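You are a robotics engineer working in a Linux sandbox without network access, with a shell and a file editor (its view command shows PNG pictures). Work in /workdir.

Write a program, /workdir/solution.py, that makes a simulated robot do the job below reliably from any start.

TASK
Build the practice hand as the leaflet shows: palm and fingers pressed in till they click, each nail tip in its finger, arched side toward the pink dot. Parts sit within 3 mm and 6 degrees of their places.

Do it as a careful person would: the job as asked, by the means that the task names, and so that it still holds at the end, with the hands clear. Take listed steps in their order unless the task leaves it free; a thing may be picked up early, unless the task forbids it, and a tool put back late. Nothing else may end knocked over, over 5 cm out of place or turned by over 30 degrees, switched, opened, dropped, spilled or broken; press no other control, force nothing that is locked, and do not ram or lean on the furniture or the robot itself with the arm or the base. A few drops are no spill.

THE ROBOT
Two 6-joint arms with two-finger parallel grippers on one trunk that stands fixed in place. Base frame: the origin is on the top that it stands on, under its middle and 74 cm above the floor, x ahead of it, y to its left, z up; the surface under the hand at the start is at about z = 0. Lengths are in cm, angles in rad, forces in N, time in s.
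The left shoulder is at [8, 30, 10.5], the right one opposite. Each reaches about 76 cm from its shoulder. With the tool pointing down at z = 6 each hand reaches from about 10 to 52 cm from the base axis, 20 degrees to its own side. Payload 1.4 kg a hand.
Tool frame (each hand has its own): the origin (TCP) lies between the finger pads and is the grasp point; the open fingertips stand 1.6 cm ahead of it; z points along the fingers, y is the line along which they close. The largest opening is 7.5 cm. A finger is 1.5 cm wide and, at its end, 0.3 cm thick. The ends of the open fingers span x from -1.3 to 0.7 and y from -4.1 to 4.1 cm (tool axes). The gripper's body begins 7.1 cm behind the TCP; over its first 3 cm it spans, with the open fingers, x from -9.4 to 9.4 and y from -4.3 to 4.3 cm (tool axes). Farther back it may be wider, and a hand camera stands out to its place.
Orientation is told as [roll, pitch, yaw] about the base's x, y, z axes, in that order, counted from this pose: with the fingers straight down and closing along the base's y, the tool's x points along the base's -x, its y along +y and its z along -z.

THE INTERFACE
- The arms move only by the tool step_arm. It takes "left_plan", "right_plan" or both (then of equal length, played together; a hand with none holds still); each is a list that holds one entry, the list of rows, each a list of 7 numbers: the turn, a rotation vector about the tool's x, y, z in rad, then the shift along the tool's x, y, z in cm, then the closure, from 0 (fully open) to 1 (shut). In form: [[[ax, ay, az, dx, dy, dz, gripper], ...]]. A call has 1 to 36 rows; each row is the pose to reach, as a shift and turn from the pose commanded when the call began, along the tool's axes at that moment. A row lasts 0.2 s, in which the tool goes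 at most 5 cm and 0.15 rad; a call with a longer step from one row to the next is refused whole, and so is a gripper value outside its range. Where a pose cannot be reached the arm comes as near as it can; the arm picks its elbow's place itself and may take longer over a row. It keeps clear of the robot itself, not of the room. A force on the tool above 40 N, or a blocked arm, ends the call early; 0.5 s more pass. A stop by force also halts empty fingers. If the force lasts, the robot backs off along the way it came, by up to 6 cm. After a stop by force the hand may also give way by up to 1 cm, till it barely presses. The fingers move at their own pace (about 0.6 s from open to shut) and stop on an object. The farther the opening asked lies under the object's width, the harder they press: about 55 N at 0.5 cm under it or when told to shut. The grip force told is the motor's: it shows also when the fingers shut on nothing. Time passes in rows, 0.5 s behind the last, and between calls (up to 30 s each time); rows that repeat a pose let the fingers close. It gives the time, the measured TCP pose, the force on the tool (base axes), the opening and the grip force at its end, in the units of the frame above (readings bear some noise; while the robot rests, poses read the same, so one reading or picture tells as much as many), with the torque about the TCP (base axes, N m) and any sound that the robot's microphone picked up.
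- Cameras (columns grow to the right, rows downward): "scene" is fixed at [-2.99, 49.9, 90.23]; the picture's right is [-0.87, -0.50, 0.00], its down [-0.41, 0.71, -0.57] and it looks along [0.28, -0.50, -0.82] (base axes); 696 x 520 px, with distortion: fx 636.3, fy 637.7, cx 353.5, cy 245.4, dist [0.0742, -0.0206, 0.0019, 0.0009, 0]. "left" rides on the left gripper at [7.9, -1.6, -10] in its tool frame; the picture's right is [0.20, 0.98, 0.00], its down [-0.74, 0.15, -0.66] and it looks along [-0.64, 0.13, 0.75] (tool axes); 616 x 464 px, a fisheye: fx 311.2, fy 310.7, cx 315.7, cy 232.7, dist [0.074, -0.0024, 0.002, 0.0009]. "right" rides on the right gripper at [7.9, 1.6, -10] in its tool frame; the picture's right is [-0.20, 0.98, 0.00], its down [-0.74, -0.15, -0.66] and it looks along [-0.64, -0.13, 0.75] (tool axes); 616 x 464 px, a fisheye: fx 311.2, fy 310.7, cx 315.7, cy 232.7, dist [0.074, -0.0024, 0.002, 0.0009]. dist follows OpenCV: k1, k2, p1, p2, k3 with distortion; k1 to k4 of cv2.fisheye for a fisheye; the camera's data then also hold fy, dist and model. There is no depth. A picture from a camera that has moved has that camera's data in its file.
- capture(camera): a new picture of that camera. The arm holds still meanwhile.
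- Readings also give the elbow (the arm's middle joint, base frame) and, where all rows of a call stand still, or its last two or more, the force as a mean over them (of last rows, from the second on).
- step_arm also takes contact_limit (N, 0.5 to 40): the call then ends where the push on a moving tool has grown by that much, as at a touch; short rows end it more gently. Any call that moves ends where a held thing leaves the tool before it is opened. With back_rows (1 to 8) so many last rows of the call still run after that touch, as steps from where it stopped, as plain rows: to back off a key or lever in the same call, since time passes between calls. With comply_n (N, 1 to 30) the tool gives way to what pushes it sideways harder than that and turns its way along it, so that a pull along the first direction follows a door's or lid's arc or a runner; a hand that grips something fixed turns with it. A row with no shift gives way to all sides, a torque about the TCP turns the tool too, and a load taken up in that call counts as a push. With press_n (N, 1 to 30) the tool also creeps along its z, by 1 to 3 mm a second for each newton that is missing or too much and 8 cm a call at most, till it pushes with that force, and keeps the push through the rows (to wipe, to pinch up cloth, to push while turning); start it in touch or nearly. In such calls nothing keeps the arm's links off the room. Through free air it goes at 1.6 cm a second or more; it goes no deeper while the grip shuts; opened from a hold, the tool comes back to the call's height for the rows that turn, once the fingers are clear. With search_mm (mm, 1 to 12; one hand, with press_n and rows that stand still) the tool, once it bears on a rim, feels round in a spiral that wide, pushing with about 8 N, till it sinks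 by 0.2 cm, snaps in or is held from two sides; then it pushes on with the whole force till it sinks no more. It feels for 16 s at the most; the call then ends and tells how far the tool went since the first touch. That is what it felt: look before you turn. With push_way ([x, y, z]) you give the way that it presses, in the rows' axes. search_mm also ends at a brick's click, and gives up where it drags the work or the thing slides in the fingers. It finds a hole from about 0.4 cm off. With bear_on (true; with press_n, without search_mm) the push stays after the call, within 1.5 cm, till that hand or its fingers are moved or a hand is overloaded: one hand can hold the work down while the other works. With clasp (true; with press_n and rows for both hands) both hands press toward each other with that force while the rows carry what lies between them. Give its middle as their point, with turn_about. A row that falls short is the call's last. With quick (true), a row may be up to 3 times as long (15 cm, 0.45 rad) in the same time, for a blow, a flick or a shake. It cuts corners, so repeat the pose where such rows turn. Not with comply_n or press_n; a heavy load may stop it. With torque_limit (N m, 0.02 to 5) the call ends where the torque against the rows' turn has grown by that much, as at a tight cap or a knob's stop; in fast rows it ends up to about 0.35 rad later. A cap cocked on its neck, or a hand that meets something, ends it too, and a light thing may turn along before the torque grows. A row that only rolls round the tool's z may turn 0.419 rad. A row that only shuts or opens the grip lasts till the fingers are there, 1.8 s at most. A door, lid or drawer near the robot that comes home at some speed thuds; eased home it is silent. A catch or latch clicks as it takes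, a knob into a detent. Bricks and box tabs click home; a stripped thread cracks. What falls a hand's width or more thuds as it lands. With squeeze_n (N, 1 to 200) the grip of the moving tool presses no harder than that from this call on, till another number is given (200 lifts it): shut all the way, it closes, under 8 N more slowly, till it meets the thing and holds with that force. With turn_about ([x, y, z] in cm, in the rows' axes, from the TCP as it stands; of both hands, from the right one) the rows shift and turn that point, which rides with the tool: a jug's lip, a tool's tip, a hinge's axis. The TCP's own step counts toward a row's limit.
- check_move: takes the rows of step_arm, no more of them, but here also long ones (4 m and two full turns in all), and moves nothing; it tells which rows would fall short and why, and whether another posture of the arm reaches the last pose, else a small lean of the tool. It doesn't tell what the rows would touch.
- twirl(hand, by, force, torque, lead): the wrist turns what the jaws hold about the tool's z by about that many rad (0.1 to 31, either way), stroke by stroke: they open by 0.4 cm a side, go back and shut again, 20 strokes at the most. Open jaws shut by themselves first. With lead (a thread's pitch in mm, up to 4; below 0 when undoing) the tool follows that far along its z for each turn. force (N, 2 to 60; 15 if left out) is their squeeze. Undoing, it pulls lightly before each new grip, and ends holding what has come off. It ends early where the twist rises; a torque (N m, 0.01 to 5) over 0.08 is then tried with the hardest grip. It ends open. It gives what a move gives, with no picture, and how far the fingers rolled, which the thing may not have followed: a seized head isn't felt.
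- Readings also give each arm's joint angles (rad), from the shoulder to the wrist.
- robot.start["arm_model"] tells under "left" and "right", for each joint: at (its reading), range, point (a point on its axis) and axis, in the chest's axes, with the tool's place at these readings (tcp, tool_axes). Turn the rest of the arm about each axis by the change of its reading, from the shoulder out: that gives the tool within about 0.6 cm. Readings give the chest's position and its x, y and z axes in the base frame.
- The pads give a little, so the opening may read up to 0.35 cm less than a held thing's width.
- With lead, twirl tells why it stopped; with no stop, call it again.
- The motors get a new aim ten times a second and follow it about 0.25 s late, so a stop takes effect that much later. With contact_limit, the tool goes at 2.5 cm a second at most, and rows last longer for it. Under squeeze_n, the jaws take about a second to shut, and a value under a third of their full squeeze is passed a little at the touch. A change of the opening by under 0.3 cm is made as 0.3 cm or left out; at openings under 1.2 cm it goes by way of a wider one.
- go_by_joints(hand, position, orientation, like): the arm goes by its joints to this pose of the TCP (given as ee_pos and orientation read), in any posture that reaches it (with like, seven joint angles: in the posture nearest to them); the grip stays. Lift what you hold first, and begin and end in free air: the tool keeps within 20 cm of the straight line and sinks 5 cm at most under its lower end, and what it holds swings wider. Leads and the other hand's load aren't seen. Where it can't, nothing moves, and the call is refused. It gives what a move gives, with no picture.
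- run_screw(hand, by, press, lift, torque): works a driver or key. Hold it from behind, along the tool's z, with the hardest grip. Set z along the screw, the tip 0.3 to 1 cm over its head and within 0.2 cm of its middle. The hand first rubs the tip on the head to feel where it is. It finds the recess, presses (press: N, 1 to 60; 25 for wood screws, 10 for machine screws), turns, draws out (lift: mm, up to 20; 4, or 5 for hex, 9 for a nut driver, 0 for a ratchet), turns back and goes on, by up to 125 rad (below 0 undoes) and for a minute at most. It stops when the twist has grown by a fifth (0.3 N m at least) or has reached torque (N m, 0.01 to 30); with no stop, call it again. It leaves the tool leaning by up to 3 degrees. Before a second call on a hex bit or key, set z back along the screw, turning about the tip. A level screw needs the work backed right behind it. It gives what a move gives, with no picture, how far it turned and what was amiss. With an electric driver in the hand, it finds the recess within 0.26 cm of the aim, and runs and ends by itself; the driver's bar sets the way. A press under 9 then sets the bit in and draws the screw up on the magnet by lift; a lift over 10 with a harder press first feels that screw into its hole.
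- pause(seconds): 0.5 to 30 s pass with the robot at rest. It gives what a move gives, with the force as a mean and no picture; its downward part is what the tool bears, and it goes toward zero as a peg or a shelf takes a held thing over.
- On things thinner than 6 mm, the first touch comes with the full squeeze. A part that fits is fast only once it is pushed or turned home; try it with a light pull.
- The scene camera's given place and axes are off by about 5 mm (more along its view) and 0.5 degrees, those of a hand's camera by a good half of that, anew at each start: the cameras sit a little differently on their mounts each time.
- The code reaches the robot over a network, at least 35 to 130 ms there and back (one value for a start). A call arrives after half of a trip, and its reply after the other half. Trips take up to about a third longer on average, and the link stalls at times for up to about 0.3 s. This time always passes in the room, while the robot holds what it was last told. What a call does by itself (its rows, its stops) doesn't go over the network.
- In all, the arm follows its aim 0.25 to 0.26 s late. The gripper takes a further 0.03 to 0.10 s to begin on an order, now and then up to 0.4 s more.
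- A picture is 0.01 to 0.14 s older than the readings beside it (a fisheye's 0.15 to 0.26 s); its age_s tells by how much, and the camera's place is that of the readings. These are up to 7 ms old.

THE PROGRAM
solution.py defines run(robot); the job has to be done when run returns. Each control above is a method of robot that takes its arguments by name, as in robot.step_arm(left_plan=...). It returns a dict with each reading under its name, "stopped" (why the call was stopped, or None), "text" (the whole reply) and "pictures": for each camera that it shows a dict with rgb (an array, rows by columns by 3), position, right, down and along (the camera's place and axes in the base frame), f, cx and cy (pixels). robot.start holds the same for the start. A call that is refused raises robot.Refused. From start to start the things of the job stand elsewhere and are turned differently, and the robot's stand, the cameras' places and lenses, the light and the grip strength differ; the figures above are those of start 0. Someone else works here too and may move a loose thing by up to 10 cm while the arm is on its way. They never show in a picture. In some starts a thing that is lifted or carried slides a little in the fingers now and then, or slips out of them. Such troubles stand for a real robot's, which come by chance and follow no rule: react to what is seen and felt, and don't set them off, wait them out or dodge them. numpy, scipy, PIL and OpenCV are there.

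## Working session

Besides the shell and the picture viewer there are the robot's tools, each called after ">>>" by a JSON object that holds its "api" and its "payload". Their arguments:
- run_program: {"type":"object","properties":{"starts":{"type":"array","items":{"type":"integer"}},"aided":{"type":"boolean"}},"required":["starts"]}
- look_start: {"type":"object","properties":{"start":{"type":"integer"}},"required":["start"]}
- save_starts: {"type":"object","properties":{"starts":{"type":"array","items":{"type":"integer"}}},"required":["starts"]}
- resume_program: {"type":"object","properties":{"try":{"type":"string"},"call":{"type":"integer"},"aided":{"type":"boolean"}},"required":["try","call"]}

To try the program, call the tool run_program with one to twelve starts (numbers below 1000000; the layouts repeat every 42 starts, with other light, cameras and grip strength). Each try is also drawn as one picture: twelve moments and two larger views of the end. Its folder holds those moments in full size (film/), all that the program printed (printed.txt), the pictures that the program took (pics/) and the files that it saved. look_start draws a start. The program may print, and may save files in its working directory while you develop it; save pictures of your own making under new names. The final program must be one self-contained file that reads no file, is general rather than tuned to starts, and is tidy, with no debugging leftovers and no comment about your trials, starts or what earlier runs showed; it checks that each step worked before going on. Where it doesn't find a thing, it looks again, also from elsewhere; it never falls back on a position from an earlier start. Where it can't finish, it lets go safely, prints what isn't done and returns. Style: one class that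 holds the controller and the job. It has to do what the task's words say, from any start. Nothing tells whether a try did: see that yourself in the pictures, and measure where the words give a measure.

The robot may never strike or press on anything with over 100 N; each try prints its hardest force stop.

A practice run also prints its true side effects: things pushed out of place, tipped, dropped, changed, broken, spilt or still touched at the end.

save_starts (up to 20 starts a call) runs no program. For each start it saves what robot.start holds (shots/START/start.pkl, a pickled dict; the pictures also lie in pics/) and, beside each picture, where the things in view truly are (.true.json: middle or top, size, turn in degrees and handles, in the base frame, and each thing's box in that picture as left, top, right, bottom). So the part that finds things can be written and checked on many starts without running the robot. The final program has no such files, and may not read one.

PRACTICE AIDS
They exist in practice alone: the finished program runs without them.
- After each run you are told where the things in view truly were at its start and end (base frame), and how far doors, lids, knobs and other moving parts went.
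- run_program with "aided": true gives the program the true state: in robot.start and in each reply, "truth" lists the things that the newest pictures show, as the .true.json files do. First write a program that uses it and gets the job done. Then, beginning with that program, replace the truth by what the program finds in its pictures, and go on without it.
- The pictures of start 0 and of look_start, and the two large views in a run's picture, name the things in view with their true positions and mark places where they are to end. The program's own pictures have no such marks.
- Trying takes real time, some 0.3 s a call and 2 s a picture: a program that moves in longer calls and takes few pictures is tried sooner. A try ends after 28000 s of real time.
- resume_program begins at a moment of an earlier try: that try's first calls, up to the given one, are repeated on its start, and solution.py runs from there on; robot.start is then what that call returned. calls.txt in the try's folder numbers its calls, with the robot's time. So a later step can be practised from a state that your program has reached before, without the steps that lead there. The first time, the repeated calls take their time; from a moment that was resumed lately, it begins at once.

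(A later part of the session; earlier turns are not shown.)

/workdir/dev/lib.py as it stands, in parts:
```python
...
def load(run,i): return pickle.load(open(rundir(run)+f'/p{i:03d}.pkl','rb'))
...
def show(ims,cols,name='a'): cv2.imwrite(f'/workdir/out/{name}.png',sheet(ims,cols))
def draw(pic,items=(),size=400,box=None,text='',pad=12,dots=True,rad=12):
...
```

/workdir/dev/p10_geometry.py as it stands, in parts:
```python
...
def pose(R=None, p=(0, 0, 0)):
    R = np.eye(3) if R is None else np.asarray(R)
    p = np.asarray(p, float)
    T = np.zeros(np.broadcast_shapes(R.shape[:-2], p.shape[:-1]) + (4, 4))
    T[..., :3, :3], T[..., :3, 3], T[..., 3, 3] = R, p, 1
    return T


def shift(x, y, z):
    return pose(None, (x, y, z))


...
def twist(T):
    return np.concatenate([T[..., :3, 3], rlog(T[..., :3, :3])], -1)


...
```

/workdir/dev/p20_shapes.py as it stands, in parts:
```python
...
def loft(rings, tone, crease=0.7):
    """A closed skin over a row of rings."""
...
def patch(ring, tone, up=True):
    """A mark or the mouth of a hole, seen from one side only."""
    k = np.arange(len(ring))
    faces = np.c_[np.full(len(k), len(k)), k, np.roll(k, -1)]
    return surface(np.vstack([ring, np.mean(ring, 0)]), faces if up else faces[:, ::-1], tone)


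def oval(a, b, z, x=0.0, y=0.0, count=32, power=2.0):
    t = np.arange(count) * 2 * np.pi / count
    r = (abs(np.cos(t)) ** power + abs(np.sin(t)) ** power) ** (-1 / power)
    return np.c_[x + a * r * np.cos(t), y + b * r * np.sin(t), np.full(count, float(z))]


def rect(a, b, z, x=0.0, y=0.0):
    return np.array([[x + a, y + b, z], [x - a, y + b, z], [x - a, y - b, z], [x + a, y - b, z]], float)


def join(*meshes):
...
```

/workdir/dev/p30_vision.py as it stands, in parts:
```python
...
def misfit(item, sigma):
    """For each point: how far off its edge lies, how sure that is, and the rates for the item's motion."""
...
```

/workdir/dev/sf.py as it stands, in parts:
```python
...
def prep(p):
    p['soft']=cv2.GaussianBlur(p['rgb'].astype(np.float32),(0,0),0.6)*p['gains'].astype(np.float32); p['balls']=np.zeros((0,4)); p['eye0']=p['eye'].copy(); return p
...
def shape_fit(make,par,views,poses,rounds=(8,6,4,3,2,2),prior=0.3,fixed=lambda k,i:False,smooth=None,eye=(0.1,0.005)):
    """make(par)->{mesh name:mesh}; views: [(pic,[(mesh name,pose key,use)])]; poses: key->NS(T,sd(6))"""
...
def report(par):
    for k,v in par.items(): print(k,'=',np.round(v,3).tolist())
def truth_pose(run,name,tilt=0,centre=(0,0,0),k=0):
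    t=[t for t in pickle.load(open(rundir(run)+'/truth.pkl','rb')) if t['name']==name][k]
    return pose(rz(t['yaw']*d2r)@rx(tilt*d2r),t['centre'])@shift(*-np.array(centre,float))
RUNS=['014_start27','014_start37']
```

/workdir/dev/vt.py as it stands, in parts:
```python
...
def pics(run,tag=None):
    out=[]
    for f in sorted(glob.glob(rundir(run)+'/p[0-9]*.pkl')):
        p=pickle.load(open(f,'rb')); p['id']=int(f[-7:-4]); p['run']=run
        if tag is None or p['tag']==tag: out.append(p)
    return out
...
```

```bash
cd /workdir/dev; cat lib.py dev.py mock.py vt.py sf.py m_palm.py truth.py build.py; cat ../solution.py
```

```text
# dev: everything of the final program plus helpers
import glob,pickle,time,sys,os
import linecache
_src=''.join(open(f).read() for f in sorted(glob.glob('/workdir/dev/p[0-9][0-9]_*.py')))
linecache.cache['all']=(len(_src),None,_src.splitlines(True),'all'); exec(compile(_src,'all','exec'))
np.set_printoptions(precision=3,suppress=True,linewidth=200)
NS=SimpleNamespace; d2r=np.pi/180
def rundir(run): return sorted(glob.glob(f'/workdir/runs/{run}*'))[0]
def load(run,i): return pickle.load(open(rundir(run)+f'/p{i:03d}.pkl','rb'))
def sheet(ims,cols):
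    h=max(i.shape[0] for i in ims); w=max(i.shape[1] for i in ims); rows=-(-len(ims)//cols); S=np.zeros((rows*h,cols*w,3),np.uint8)
    for k,i in enumerate(ims): S[k//cols*h:k//cols*h+i.shape[0],k%cols*w:k%cols*w+i.shape[1]]=i
    return S
def show(ims,cols,name='a'): cv2.imwrite(f'/workdir/out/{name}.png',sheet(ims,cols))
def draw(pic,items=(),size=400,box=None,text='',pad=12,dots=True,rad=12):
    im=(255*(pic['rgb'][:,:,::-1]/255.)**0.75).astype(np.uint8); P=[]
    for it in items:
        if it.pic is not pic and it.pic['rgb'] is not pic['rgb']: continue
        if hasattr(it,'points') and len(it.points.point): P.append((project(pic,app(it.T,it.points.local)),misfit(it,0.8)[1]))
        elif not hasattr(it,'points'):
            p=seen_outline(it,2.5); P.append((p.pixel,np.full(len(p.pixel),-1)))
    if box is None:
        uv=np.vstack([p for p,_ in P]) if P and sum(len(p) for p,_ in P) else np.array([[0,0],[im.shape[1],im.shape[0]]]); box=np.r_[uv.min(0)-pad,uv.max(0)+pad]
    box=np.clip(np.array(box).astype(int),0,[im.shape[1],im.shape[0]]*2); sc=size/max(box[2]-box[0],box[3]-box[1],1)
    im=cv2.resize(im[box[1]:box[3],box[0]:box[2]],None,fx=sc,fy=sc,interpolation=cv2.INTER_CUBIC)
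    for uv,w in P if dots else ():
        for p,a in zip(uv,w): cv2.circle(im,tuple(np.rint(((p-box[:2]+.5)*sc-.5)*16).astype(int)),rad,(0,255,0) if a>0.5 else (0,0,255) if a>=0 else (255,255,0),-1,cv2.LINE_AA,4)
    im=im[::-1,::-1].copy() if pic['model']=='fisheye' else im
    cv2.putText(im,text,(3,14),0,0.45,(0,255,255),1); return im
from lib import *
class Dev(HandBuilder):
    n=0
    def save_pic(s,pic,tag,**kw):
        d={k:v for k,v in pic.items() if k not in('soft','items','balls')}; cam=s.cameras[pic['name']]
        d.update(tag=tag,eye=s.where(cam),mount=cam.T,gains=s.gains[pic['name']],arms={h:dict(q=a.q,aim=a.aim,opening=a.opening,T=s.where(a)) for h,a in s.arms.items()},things={t.name:s.where(t) for t in s.found()},time=s.reply['time'],**kw)
        pickle.dump(d,open(f'p{s.n:03d}.pkl','wb')); s.n+=1
    def boxes_from_truth(s,tr):
        for k,t in enumerate(tr):
            n=t['name']
            if n=='hand stand': continue
            a=np.array(t['size'])/2; R=rz(t['yaw']*d2r)
            if t['tilt']>45: a=a[[0,2,1]]
            pr=[prism(a)]
            if 'leaflet' in n: pr=[prism((21,1.5,15.5),(0,0,0),0,rx(-0.6))]
            kd=kind(loft([rect(a[0],a[1],-a[2]),rect(a[0],a[1],a[2])] if 'leaflet' not in n else [rect(21,.3,-13,0,-9.3),rect(21,.3,13,0,9.3)],UNSEEN),pr); kd.half=a
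            while n in s.things: n+="'"
            s.things[n]=s.new_body(n,kd,None,pose(R,t['centre']))
    def begin(s,tr):
        for c in s.cameras: s.balance(s.develop(c,s.robot.start['pictures'][c]))
        s.follow({h:[s.rest_postures(a)[0]] for h,a in s.arms.items()})
        tr=tr+[t for t in s.robot.capture(camera='scene').get('truth',[dict(name='hand stand',centre=[36,10,3.8],yaw=-90)]) if t['name'] not in [x['name'] for x in tr]]
        pickle.dump(tr,open('truth.pkl','wb')); s.boxes_from_truth(tr)
        st=[t for t in tr if t['name']=='hand stand'][0]
        K=kind(stand_mesh(),[prism((6.2,6.2,.7),(0,0,.7),6.2),prism((.8,.5,3.75),(0,0,3.75))])
        s.stand=s.things['stand']=s.new_body('stand',K,None,pose(rz(st['yaw']*d2r),[*st['centre'][:2],0]),[.05,.05,0,0,0,.01])
        s.calibrate_cameras()
        for h,a in s.arms.items():
            done=[]
            for k in range(7):
                q,eyes,share=s.viewpoints(a,app(s.where(s.stand),np.vstack([oval(6,6,1,count=8),[[0,0,7],[0,-4.4,1.5]]])),(20,30),(0.5,1.4),[s.stand])
                d=np.min([norm(q-x) for x in done],0) if done else -norm(q-a.q)
                q=q[np.argmax(np.minimum(d,1.2)+3*share)]; done.append(q)
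                if not s.travel(a,q): print('no route'); continue
                s.settle(); pic=s.capture(h); t=time.time(); f=s.match([pic],[s.stand]); T0=s.where(a)
                if k==0: s.correct(f.change); f=s.match([pic],[s.stand],f.change)
                if f.items and f.items[0].score>0.4: s.accept(f)
                k>4 and print(h,k,'score %.2f strain %.1f %.2fs'%(f.items[0].score,f.strain,time.time()-t),twist(inv(T0)@s.where(a))*[10,10,10,1e3,1e3,1e3]); s.save_pic(pic,'stand')
            s.travel(a,s.rest_postures(a)[0])
def all_truth(robot,start):
    from truth import truth
    return truth(start)
from lib import *
import runpy
class Mock:
    class Refused(Exception): pass
    def __init__(s,n):
        s.start=pickle.load(open(f'/workdir/shots/{n}/start.pkl','rb')); s.t=0; s.w={h:7.5 for h in SIDE}; s.calls=0
        s.T={h:pose(Rotation.from_euler('xyz',s.start[h+'_orientation']).as_matrix()@DOWN,s.start[h+'_ee_pos']) for h in SIDE}
    def reply(s):
        r=dict(s.start,stopped=None,time=s.t,text=''); s.calls+=1
        for h in SIDE: r[h+'_ee_pos']=s.T[h][:3,3].tolist(); r[h+'_orientation']=Rotation.from_matrix(s.T[h][:3,:3]@DOWN).as_euler('xyz').tolist(); r[h+'_grip_width']=s.w[h]
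        return r
    def step_arm(s,**k):
        for h in SIDE:
            if h+'_plan' in k:
                R=np.array(k[h+'_plan'][0]); assert 1<=len(R)<=36 and 0<=R[:,6].min() and R[:,6].max()<=1; T=np.concatenate([[np.eye(4)],pose(rexp(R[:,:3]),R[:,3:6])]); d=twist(inv(T[:-1])@T[1:])
                assert norm(d[:,:3]).max()<5 and norm(d[:,3:]).max()<0.15,d
                assert margin(ik(h,s.T[h]@T)).min()>-0.035,ik(h,s.T[h]@T)
                s.T[h]=s.T[h]@T[-1]; s.w[h]=7.5*(1-R[-1,6]); n=len(R)
        s.t+=0.2*n+0.5; return s.reply()
    def go_by_joints(s,hand,position,orientation): s.T[hand]=pose(Rotation.from_euler('xyz',orientation).as_matrix()@DOWN,position); s.t+=1; return s.reply()
    def pause(s,seconds): s.t+=seconds; return s.reply()
    def capture(s,camera): return s.start
if __name__=='__main__':
    n=int(sys.argv[1]); os.makedirs(f'/tmp/m_start{n}',exist_ok=True); os.chdir(f'/tmp/m_start{n}'); m=Mock(n); t=time.time(); runpy.run_path('/workdir/solution.py')['run'](m); print('sim',m.t,'calls',m.calls,'cpu',time.time()-t)
from lib import *
# vt.py tag radius_cm size cols max run...
def pics(run,tag=None):
    out=[]
    for f in sorted(glob.glob(rundir(run)+'/p[0-9]*.pkl')):
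        p=pickle.load(open(f,'rb')); p['id']=int(f[-7:-4]); p['run']=run
        if tag is None or p['tag']==tag: out.append(p)
    return out
def upright(p,centre,rad,size,gamma=0.75):
    "pinhole view towards centre, world z up"
    E=p['eye']; z=unit(centre-E[:3,3]); x=unit(np.cross(z,[0,0,1])); y=np.cross(z,x); g=np.linspace(-1,1,size)*rad/norm(centre-E[:3,3])
    D=(z+g[None,:,None]*x+g[:,None,None]*y)@E[:3,:3]; im=sample(p['rgb'].astype(np.float32)*p['gains'].astype(np.float32),project(p,D))
    return (255*(np.clip(im[:,:,::-1],0,230)/230.)**gamma).astype(np.uint8)
if __name__=='__main__':
    tag,rad,size,cols,n=sys.argv[1],float(sys.argv[2]),*map(int,sys.argv[3:6]); ims=[]
    name=tag.split(':')[-1]; tag=tag.split(':')[0]; off=[0,0,0]
    if '@' in name: name,o=name.split('@'); off=eval(o)
    for run in sys.argv[6:]:
        for p in pics(run,tag):
            im=upright(p,app(p['things'][name],off),rad,size); cv2.putText(im,f"{run[-2:]}:{p['id']}",(3,14),0,0.45,(0,255,255),1); ims.append(im)
    show(ims[:n],cols)
from vt import *
def prep(p):
    p['soft']=cv2.GaussianBlur(p['rgb'].astype(np.float32),(0,0),0.6)*p['gains'].astype(np.float32); p['balls']=np.zeros((0,4)); p['eye0']=p['eye'].copy(); return p
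def flat(par): return [(k,i) for k,v in par.items() for i in np.ndindex(np.shape(v))]
def bump(par,k,i,d):
    v=np.array(par[k],float); v[i]+=d; return dict(par,**{k:v if v.ndim else float(v)})
def shape_fit(make,par,views,poses,rounds=(8,6,4,3,2,2),prior=0.3,fixed=lambda k,i:False,smooth=None,eye=(0.1,0.005)):
    """make(par)->{mesh name:mesh}; views: [(pic,[(mesh name,pose key,use)])]; poses: key->NS(T,sd(6))"""
    names=[(k,i) for k,i in flat(par) if not fixed(k,i)]; p0=dict(par); keys=list(poses)
    for q in poses.values(): q.T0=getattr(q,'T0',q.T.copy())
    nv=len(views); s0=6*(nv+len(keys)); size=s0+len(names)
    for reach in rounds:
        M=make(par); dM=[make(bump(par,k,i,1e-3)) for k,i in names]; obs=[]
        dV={n:np.stack([(D[n].corners-M[n].corners)*1e3 for D in dM],-1) if names else np.zeros((len(M[n].corners),3,0)) for n in M}
        for v,(p,bodies) in enumerate(views):
            p['items']=[NS(mesh=M[m],T=inv(p['eye'])@poses[k].T,pic=p,key=k,m=m,v=v,use=u) for m,k,u in bodies]+[NS(mesh=gripper_mesh(p['arms'][p['name']]['opening']),T=inv(p['mount']),use=0,pic=None)]
            for it in p['items']:
                if not it.use: continue
                it.points=P=seen_outline(it,2.0)
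                if len(P.point)<3: continue
                find_edges(p,P,reach); E=it.mesh.edges[P.edge]; it.dX=dV[it.m][E[:,0]]*(1-P.share[...,None])+dV[it.m][E[:,1]]*P.share[...,None]; obs.append(it)
        for sigma in np.geomspace(reach/2,max(reach/6,0.5),4):
            H=np.zeros((size,size)); b=np.zeros(size); R=[];W=[]
            def pr(s,T0,T,sd): w=1/(np.array(sd)+1e-6)**2; H[s,s]+=np.diag(w); b[s]-=w*twist(inv(T0)@T)
            for v,(p,_) in enumerate(views): pr(slice(6*v,6*v+6),p['eye0'],p['eye'],[eye[0]]*3+[eye[1]]*3)
            for j,k in enumerate(keys): pr(slice(6*(nv+j),6*(nv+j)+6),poses[k].T0,poses[k].T,poses[k].sd)
            for j,(k,i) in enumerate(names): w=1/(prior(k,i) if callable(prior) else prior)**2; H[s0+j,s0+j]+=w; b[s0+j]-=(np.array(par[k])[i]-np.array(p0[k])[i])*w
            for it in obs:
                it.T=inv(it.pic['eye'])@poses[it.key].T; r,w,J=misfit(it,sigma); R.append(r); W.append(w); j=nv+keys.index(it.key)
                idx=np.r_[6*it.v:6*it.v+6,6*j:6*j+6,s0:size]; J=np.hstack([-J@adjoint(inv(it.T)),J,np.einsum('ni,nij->nj',J[:,:3],it.dX)]); w=w/(1.5*sigma)**2
                H[np.ix_(idx,idx)]+=J.T@(J*w[:,None]); b[idx]+=J.T@(w*r)
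            x=np.linalg.solve(H,b)
            for v,(p,_) in enumerate(views): p['eye']=p['eye']@nudge(x[6*v:6*v+6])
            for j,k in enumerate(keys): poses[k].T=poses[k].T@nudge(x[6*(nv+j):6*(nv+j)+6])
            for j,(k,i) in enumerate(names): par=bump(par,k,i,x[s0+j])
            for it in obs: it.points.local=it.points.local+it.dX@x[s0:]; it.T=inv(it.pic['eye'])@poses[it.key].T
        R=np.concatenate(R);W=np.concatenate(W)
    print('rms',np.sqrt((W*R*R).sum()/W.sum()).round(3),'w',W.mean().round(3))
    return par,obs
def report(par):
    for k,v in par.items(): print(k,'=',np.round(v,3).tolist())
def truth_pose(run,name,tilt=0,centre=(0,0,0),k=0):
    t=[t for t in pickle.load(open(rundir(run)+'/truth.pkl','rb')) if t['name']==name][k]
    return pose(rz(t['yaw']*d2r)@rx(tilt*d2r),t['centre'])@shift(*-np.array(centre,float))
RUNS=['014_start27','014_start37']
from sf import *
def make(p):
    body=loft([oval(a,b,z,count=40,power=w*5) for z,(a,b,w) in zip((0,0.8,1.8,3,4.2,5.5,6.8,8),p['body'])],SKIN)
    stub=loft([oval(a,b,z,x,count=20) for z,(x,a,b) in zip((p['z0'],1.3,2.2,3.2,4.2,p['zt']),p['stub'])],SKIN,1.0)
    holes=[patch(rect(*p['hole'],8.01,x),SKIN) for x in p['xs']]+[patch(rect(*p['thole'],p['zt']+.01,p['tx']),SKIN),patch(rect(*p['whole'],-.01),SKIN,False)]
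    return dict(palm=join(body,stub,*holes))
par=dict(body=[[2.8,2,.4],[3.0,1.9,.42],[3.5,1.8,.45],[4,1.65,.5],[4.3,1.5,.55],[4.45,1.35,.6],[4.5,1.2,.7],[4.5,1.05,.8]],z0=0.6,zt=5.0,
 stub=[[-2.8,.6,.6],[-3.5,1.1,1.1],[-4.4,1.3,1.2],[-5.2,1.3,1.2],[-5.9,1.2,1.1],[-6.0,1.0,1.0]],hole=[.55,.45],xs=[-3.3,-1.1,1.1,3.3],thole=[.55,.45],tx=-6.0,whole=[.85,.55])
poses={r:NS(T=truth_pose(r,'palm',94,(-1.3,0,4)),sd=[.3]*3+[.03]*3) for r in RUNS}
views=[(prep(p),[('palm',r,1)]) for r in RUNS for p in pics(r,'palm')]
fx=lambda k,i:(k=='body' and i[0]==0)
_,obs=shape_fit(make,par,views,poses,(10,8),fixed=lambda k,i:True)
par,obs=shape_fit(make,par,views,poses,(10,8,8,6,6,4,3,2,2),fixed=fx,prior=0.2); report(par)
for r in RUNS: print(poses[r].T[2],twist(inv(poses[r].T0)@poses[r].T))
show([draw(v[0],obs,440) for v in views[::2][:12]],4); pickle.dump(par,open('palm.pkl','wb'))
import json,glob
def truth(s):
    out=[]
    for c in ('scene','left','right'):
        for t in json.load(open(f'/workdir/shots/{s}/pics/000_{c}.true.json'))['things']:
            if not any(o['name']==t['name'] and o['centre']==t['centre'] for o in out): out.append(t)
    return out
if __name__=='__main__':
    names=set()
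    T={s:truth(s) for s in list(range(45))+[84,85]}
    for s in T:
        for t in T[s]: names.add(t['name'])
    print(names)
    for n in ['hand stand','palm','thumb','short finger','wrist cuff','wrist piece','finger rack','tip rack','practice hand leaflet']:
        print(n)
        print('; '.join(f"{s}:{t['centre'][0]:.0f},{t['centre'][1]:.0f},y{t['yaw']:.0f},t{t['tilt']}" for s in T for t in T[s] if t['name']==n))
        print(set(tuple(t['size']) for s in T for t in T[s] if t['name']==n))
import glob,os
def source(): return ''.join(open(f).read() for f in sorted(glob.glob('/workdir/dev/p[0-9][0-9]_*.py')))
if __name__=='__main__':
    open('/workdir/solution.py','w').write(source())
import sys; sys.path.insert(0,'/workdir/dev')
from dev import *
def run(robot):
    s=Dev(robot); tr=all_truth(robot,int(os.getcwd().split('start')[-1])); s.begin(tr)
    for name,n,reach in(('wrist cuff',5,(14,18)),('wrist piece',5,(14,18)),('palm',14,(15,20)),('thumb',10,(13,16)),('short finger',8,(13,16)),('finger rack',10,(15,22)),('tip rack',10,(13,18)),('practice hand leaflet',3,(35,50))):
        t=s.things[name]; T=s.where(t); done=[]
        ign=[x for x in s.found() if x is t or (name=='finger rack' and 'finger' in x.name) or (name=='tip rack' and 'nail' in x.name)]
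        for k in range(n):
            pts=app(T,np.stack(grid(*[[-h*.8,0,h*.8] for h in t.kind.half]),-1))
            if name=='finger rack': pts=app(T,[[x,0,z] for x in(4.2,8.4) for z in(1,4,8,8.5)])
            if name=='tip rack': pts=app(T,[[x+(k%3-1)*3.4,0,z] for x in(-3.4,0,3.4) for z in(0.5,3)])
            C=[]
            for a in s.arms.values():
                q,eyes,share=s.viewpoints(a,pts,reach,(0.1,1.5),ign,count=8000)
                if not len(q): continue
                u=unit(eyes[:,:3,3]-pts.mean(0)); d=np.min([norm(u-x) for x in done],0) if done else u[:,2]
                sc=d+3*share-0.03*norm(eyes[:,:3,3]-pts.mean(0)); j=np.argmax(sc); C.append((sc[j],a,q[j],u[j]))
            if not C: print('no view',name); continue
            _,a,q,u=max(C,key=lambda c:c[0]); done.append(u); o=s.other(a)
            t0=time.time(); way=s.route(a,q); t1=time.time()-t0
            if way is None: print('no route',name,t1); continue
            if not s.follow({a.name:way},hold=3): print('STOP',s.reply['text'])
            s.settle(); s.save_pic(s.capture(a.name),name)
        for a in s.arms.values(): s.travel(a,s.rest_postures(a)[0])
```

View /workdir/start0/pics/000_scene.png

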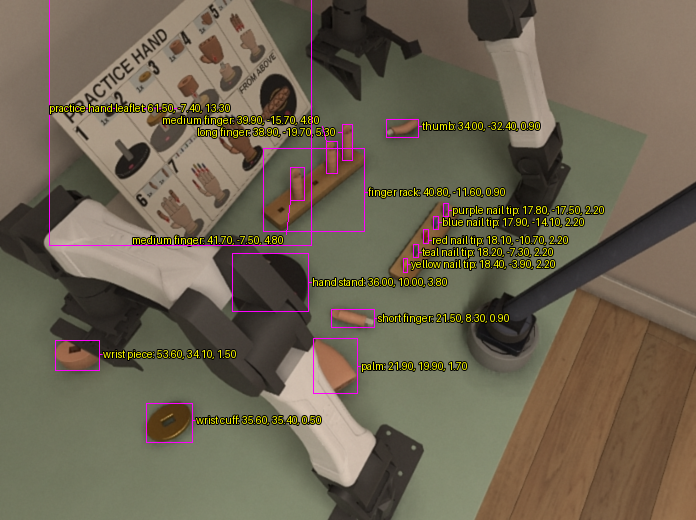

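```bash
cd /workdir/dev; python vt.py "short finger" 4.2 400 4 12 014_start27 014_start37; cp ../out/a.png ../out/b.png; python vt.py thumb 4.2 400 4 12 014_start27 014_start37; cat ../runs/014_start27/truth.pkl | python -c "
import pickle,sys
for t in pickle.load(sys.stdin.buffer): print(t)"
```

```text
{'name': 'wrist cuff', 'centre': [37.2, 24.9, 0.5], 'size': [6.4, 4.8, 1.0], 'yaw': 23.0, 'tilt': 0, 'foot_top_z': [0.0, 1.0], 'box': [204, 135, 230, 166]}
{'name': 'wrist piece', 'centre': [17.1, 27.8, 1.5], 'size': [5.6, 4.0, 3.0], 'yaw': 66.0, 'tilt': 0, 'foot_top_z': [0.0, 3.0], 'box': [128, 211, 157, 241]}
{'name': 'yellow nail tip', 'centre': [23.0, -8.4, 2.2], 'size': [1.2, 0.3, 3.5], 'yaw': -83.0, 'tilt': 0, 'foot_top_z': [0.4, 3.9], 'box': [323, 288, 329, 293]}
{'name': 'purple nail tip', 'centre': [24.7, -21.9, 2.2], 'size': [1.2, 0.3, 3.5], 'yaw': -83.0, 'tilt': 0, 'foot_top_z': [0.4, 3.9], 'box': [392, 316, 399, 322]}
{'name': 'teal nail tip', 'centre': [23.5, -11.8, 2.2], 'size': [1.2, 0.3, 3.5], 'yaw': -83.0, 'tilt': 0, 'foot_top_z': [0.4, 3.9], 'box': [340, 294, 346, 301]}
{'name': 'blue nail tip', 'centre': [24.3, -18.5, 2.2], 'size': [1.2, 0.3, 3.5], 'yaw': -83.0, 'tilt': 0, 'foot_top_z': [0.4, 3.9], 'box': [375, 310, 381, 315]}
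{'name': 'red nail tip', 'centre': [23.9, -15.2, 2.2], 'size': [1.2, 0.3, 3.5], 'yaw': -83.0, 'tilt': 0, 'foot_top_z': [0.4, 3.9], 'box': [358, 302, 364, 308]}
{'name': 'palm', 'centre': [15.6, 10.0, 1.7], 'size': [11.6, 4.0, 8.0], 'yaw': -34.0, 'tilt': 94, 'foot_top_z': [-0.6, 4.0], 'box': [188, 249, 256, 305]}
{'name': 'long finger', 'centre': [39.2, -25.8, 5.3], 'size': [1.8, 1.8, 9.4], 'yaw': -94.0, 'tilt': 0, 'foot_top_z': [0.6, 10.0], 'box': [445, 246, 463, 267]}
{'name': 'medium finger', 'centre': [40.0, -13.2, 4.8], 'size': [1.8, 1.8, 8.3], 'yaw': -94.0, 'tilt': 0, 'foot_top_z': [0.6, 8.9], 'box': [388, 211, 401, 232]}
{'name': 'medium finger', 'centre': [39.4, -21.6, 4.8], 'size': [1.8, 1.8, 8.3], 'yaw': -94.0, 'tilt': 0, 'foot_top_z': [0.6, 8.9], 'box': [426, 235, 441, 256]}
{'name': 'short finger', 'centre': [30.9, -17.5, 0.9], 'size': [1.8, 1.8, 6.8], 'yaw': -147.0, 'tilt': 90, 'foot_top_z': [-0.1, 1.9], 'box': [371, 275, 408, 286]}
{'name': 'thumb', 'centre': [35.0, -2.9, 0.9], 'size': [2.9, 1.8, 6.8], 'yaw': -103.0, 'tilt': 86, 'foot_top_z': [-0.5, 2.3], 'box': [317, 213, 348, 236]}
{'name': 'finger rack', 'centre': [39.7, -17.4, 0.9], 'size': [21.6, 4.8, 1.8], 'yaw': -94.0, 'tilt': 0, 'foot_top_z': [0.0, 1.8], 'box': [357, 200, 467, 279]}
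{'name': 'practice hand leaflet', 'centre': [62.6, -23.4, 13.3], 'size': [42.0, 19.3, 26.5], 'yaw': -85.0, 'tilt': 0, 'foot_top_z': [0.0, 26.5], 'box': [375, 5, 681, 244]}
{'name': 'hand stand', 'centre': [31.0, 10.0, 3.8], 'size': [12.4, 12.4, 7.5], 'yaw': -90.0, 'tilt': 0, 'foot_top_z': [0.0, 7.5], 'box': [231, 180, 296, 243]}
{'name': 'tip rack', 'centre': [23.9, -15.2, 0.7], 'size': [17.6, 4.0, 1.3], 'yaw': -83.0, 'tilt': 0, 'foot_top_z': [0.0, 1.3]}
```

View /workdir/out/b.png

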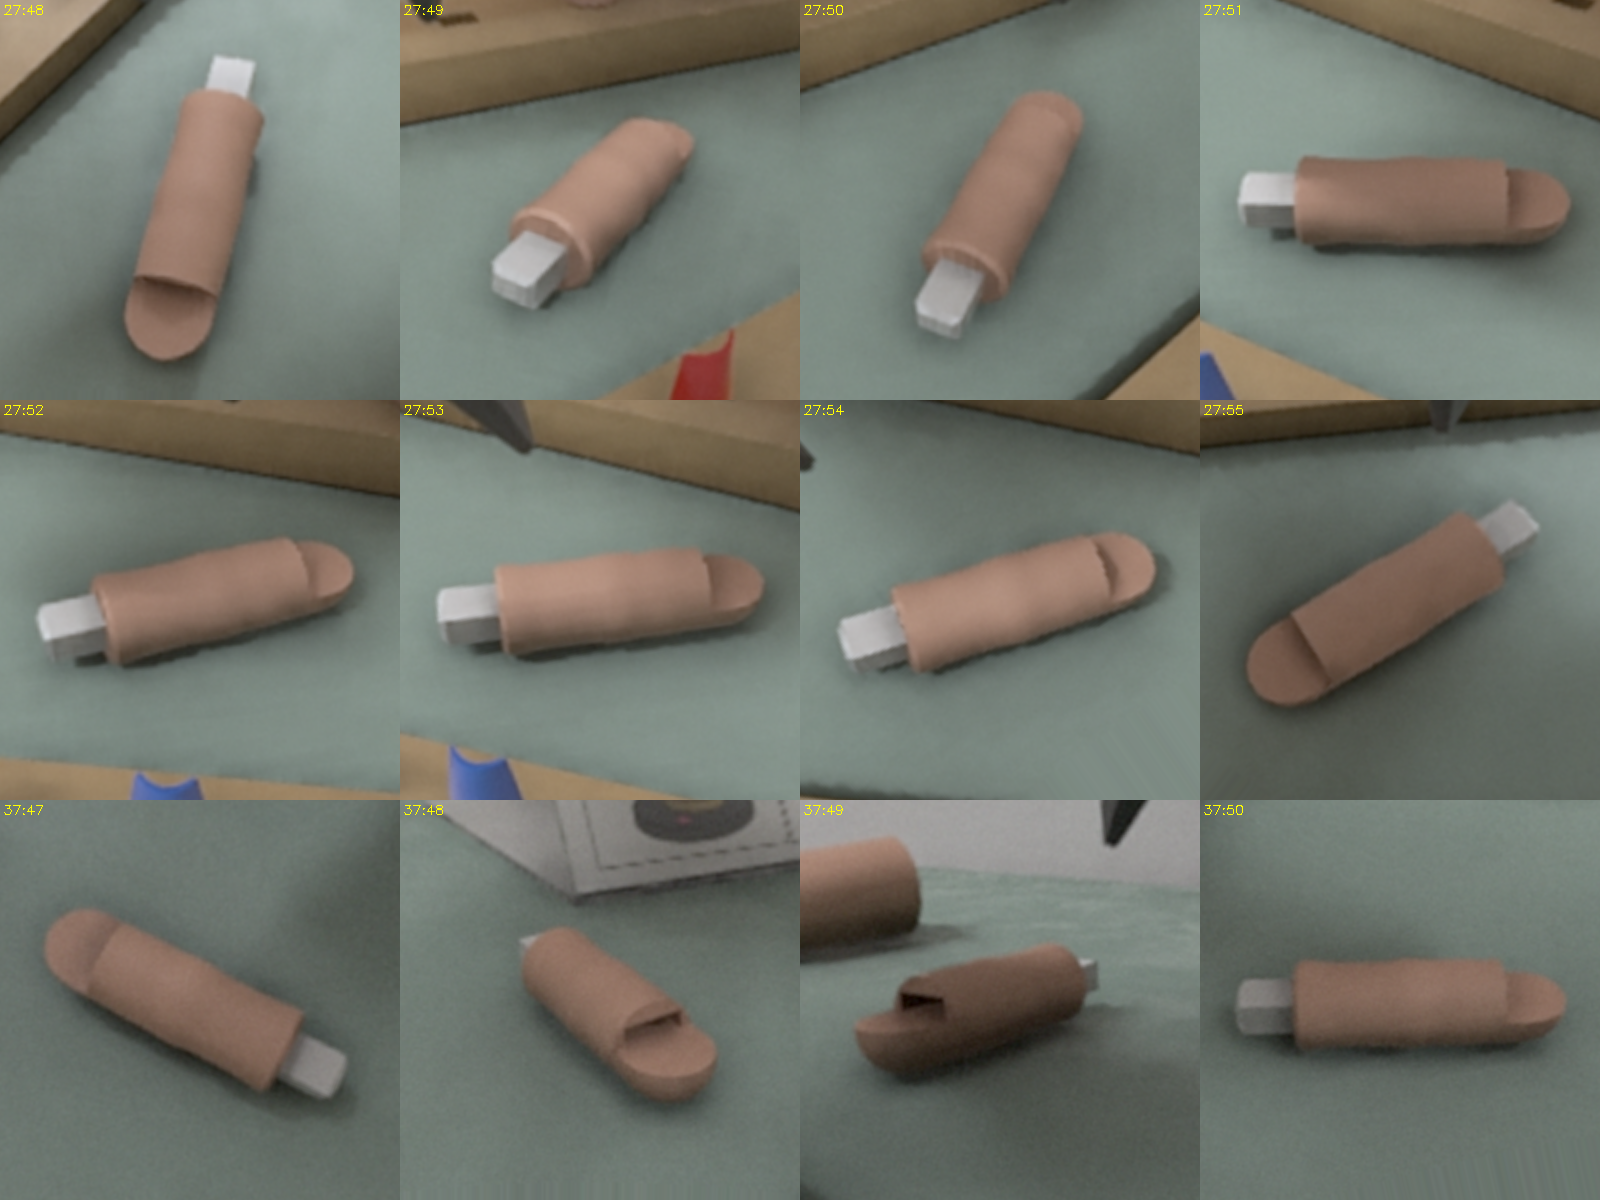

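View /workdir/out/a.png

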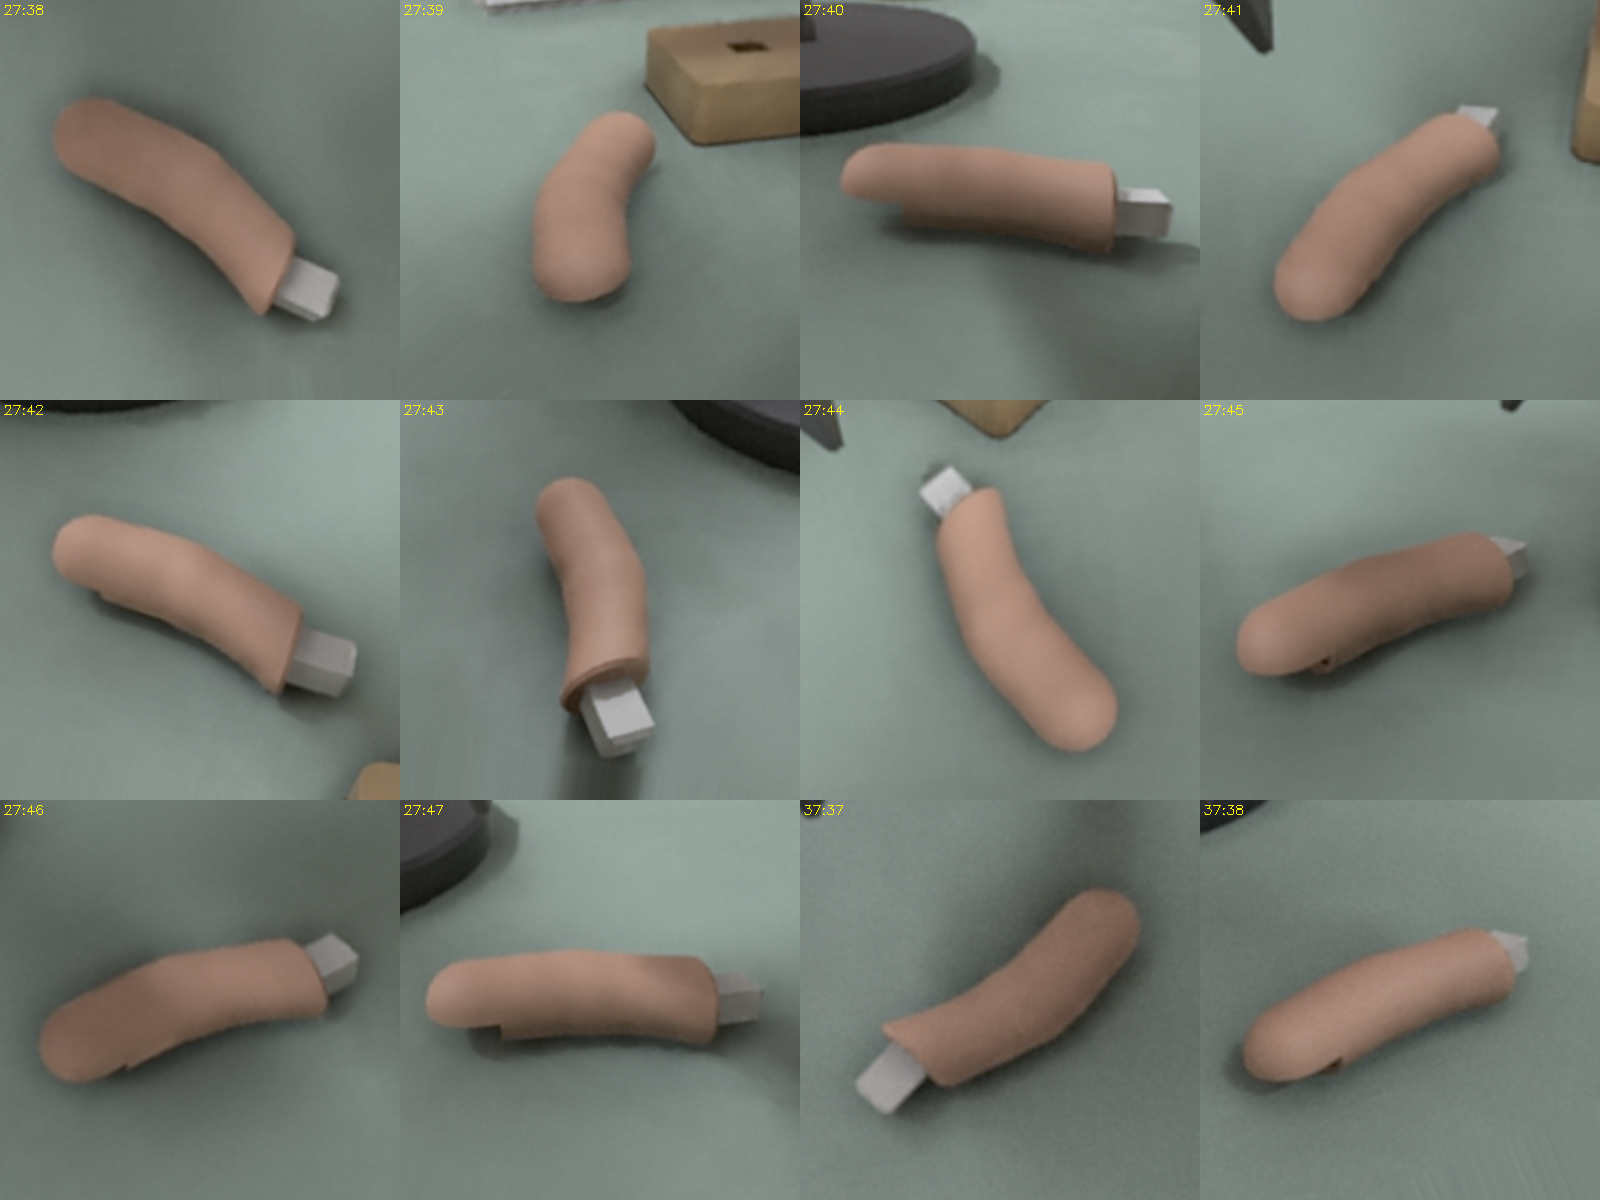

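```bash
cd /workdir/dev; cat > m_fing.py <<'E'
from sf import *
def digit(L,body,tip,peg,slot,wall,bed,fr,xs=None):
    zl=L-bed; xs=np.zeros(len(body)+len(tip)) if xs is None else xs
    rings=[oval(a,b,f*zl,x,count=24) for f,(a,b),x in zip(fr,body,xs)]
    top=[]
    for f,(a,b),x in zip((0,0.3,0.55,0.78,0.93,1),np.vstack([body[-1:],tip]),xs[len(body)-1:]):
        t=np.linspace(0,np.pi,11); top.append(np.c_[x+a*np.cos(t),wall+(b-wall)*np.sin(t) if 0 else wall+b*np.sin(t)*(1-wall/.85),np.full(11,zl+f*bed)])
    pg=loft([rect(peg[0]-peg[3],peg[1]-peg[3],-peg[2]),rect(peg[0],peg[1],-peg[2]+peg[4]),rect(peg[0],peg[1],0.0)],GREY,np.pi)
    return join(loft(rings,SKIN),loft(top,SKIN,1.2),pg,patch(rect(slot[0],slot[1],zl+.01,xs[len(body)-1],slot[2]),SKIN))
FR=(0,0.02,0.25,0.45,0.58,0.72,1)
base=dict(body=[[.85,.85],[.9,.9],[.85,.85],[.85,.85],[.88,.88],[.85,.85],[.85,.85]],tip=[[.84,.84],[.78,.78],[.6,.6],[.35,.35],[.1,.1]],peg=[.45,.4,1.2,.08,.12],slot=[.65,.2,-.2],wall=0.0,bed=1.25)
if __name__=='__main__':
  which=sys.argv[1]
  if which=='short':
    make=lambda p:dict(f=digit(p['L'],np.array(p['body']),np.array(p['tip']),p['peg'],p['slot'],p['wall'],p['bed'],FR))
    par=dict(base,L=5.6); name='short finger'; tilt=-90; c=(0,0,2.2); fx=lambda k,i:k=='L'
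  else:
    make=lambda p:dict(f=digit(p['L'],np.array(p['body']),np.array(p['tip']),p['peg'],p['slot'],p['wall'],p['bed'],FR,np.r_[0,p['xs'],[p['xs'][-1]]*5]))
    par=dict(base,L=5.6,xs=[-.02,-.45,-.85,-1.05,-1.1,-1.1]); name='thumb'; tilt=86; c=(-.55,0,2.2); fx=lambda k,i:k=='L'
  poses={}
  for r in RUNS:
    best=None
    for flip in (0,np.pi):
        T=truth_pose(r,name,0); T=T@pose(rz(flip)@rx(tilt*d2r))@shift(*-np.array(c)); P={r:NS(T=T,sd=[.3]*3+[.05]*3)}
        V=[(prep(p),[('f',r,1)]) for p in pics(r,name)]; _,obs=shape_fit(make,par,V,P,(10,6,3),fixed=lambda k,i:True); sc=np.mean([misfit(o,.8)[1].mean() for o in obs]); print(r,flip,sc)
        if best is None or sc>best[0]: best=(sc,P[r])
    poses[r]=best[1]
  views=[(prep(p),[('f',r,1)]) for r in RUNS for p in pics(r,name)]
  _,obs=shape_fit(make,par,views,poses,(10,8),fixed=lambda k,i:True)
  par,obs=shape_fit(make,par,views,poses,(6,6,4,4,3,2,2,2),fixed=fx,prior=0.1); report(par)
  for r in RUNS: print(poses[r].T[2],twist(inv(poses[r].T0)@poses[r].T))
  show([draw(v[0],obs,400) for v in views[::3][:4]+views[-8:]],4,which); pickle.dump(par,open(which+'.pkl','wb'))
E
(python m_fing.py short > /tmp/o1 2>&1 &  python m_fing.py thumb > /tmp/o2 2>&1; wait); cat /tmp/o1 /tmp/o2
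```

```text
rms 0.514 w 0.629
014_start27 0 0.7315252031963103
rms 0.582 w 0.403
014_start27 3.141592653589793 0.5295889909508407
rms 0.541 w 0.563
014_start37 0 0.6861316584323762
rms 0.593 w 0.378
014_start37 3.141592653589793 0.5101927707176688
rms 0.889 w 0.774
rms 0.297 w 0.748
body = [[0.776, 0.711], [0.927, 0.931], [0.866, 0.868], [0.89, 0.874], [0.928, 0.931], [0.894, 0.897], [0.882, 0.863]]
tip = [[0.881, 0.903], [0.828, 0.843], [0.665, 0.691], [0.412, 0.391], [0.144, 0.092]]
peg = [0.451, 0.359, 1.199, 0.124, 0.136]
slot = [0.633, 0.257, -0.257]
wall = -0.115
bed = 1.389
L = 5.6
[-0.073 -0.997 -0.006  1.013] [ 0.095 -0.113  0.061 -0.007 -0.006  0.074]
[-0.073 -0.997 -0.007  0.944] [ 0.064 -0.044  0.05  -0.007  0.004  0.073]
rms 0.513 w 0.535
014_start27 0 0.6428825173686706
rms 0.542 w 0.243
014_start27 3.141592653589793 0.33538910724227633
rms 0.514 w 0.541
014_start37 0 0.6580604820249164
rms 0.512 w 0.299
014_start37 3.141592653589793 0.39020065426125355
rms 0.901 w 0.726
rms 0.288 w 0.691
body = [[0.806, 0.804], [0.924, 0.926], [0.866, 0.866], [0.889, 0.881], [0.932, 0.922], [0.9, 0.892], [0.881, 0.873]]
tip = [[0.883, 0.883], [0.836, 0.84], [0.671, 0.69], [0.407, 0.458], [0.097, 0.162]]
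peg = [0.452, 0.358, 1.191, 0.123, 0.124]
slot = [0.662, 0.25, -0.25]
wall = -0.117
bed = 1.404
L = 5.6
xs = [-0.049, -0.529, -0.857, -1.005, -1.085, -1.099]
[0.181 0.982 0.063 0.893] [ 0.141  0.141  0.081  0.006 -0.013  0.181]
[0.175 0.983 0.06  0.968] [ 0.133  0.218  0.06   0.009 -0.017  0.176]
```

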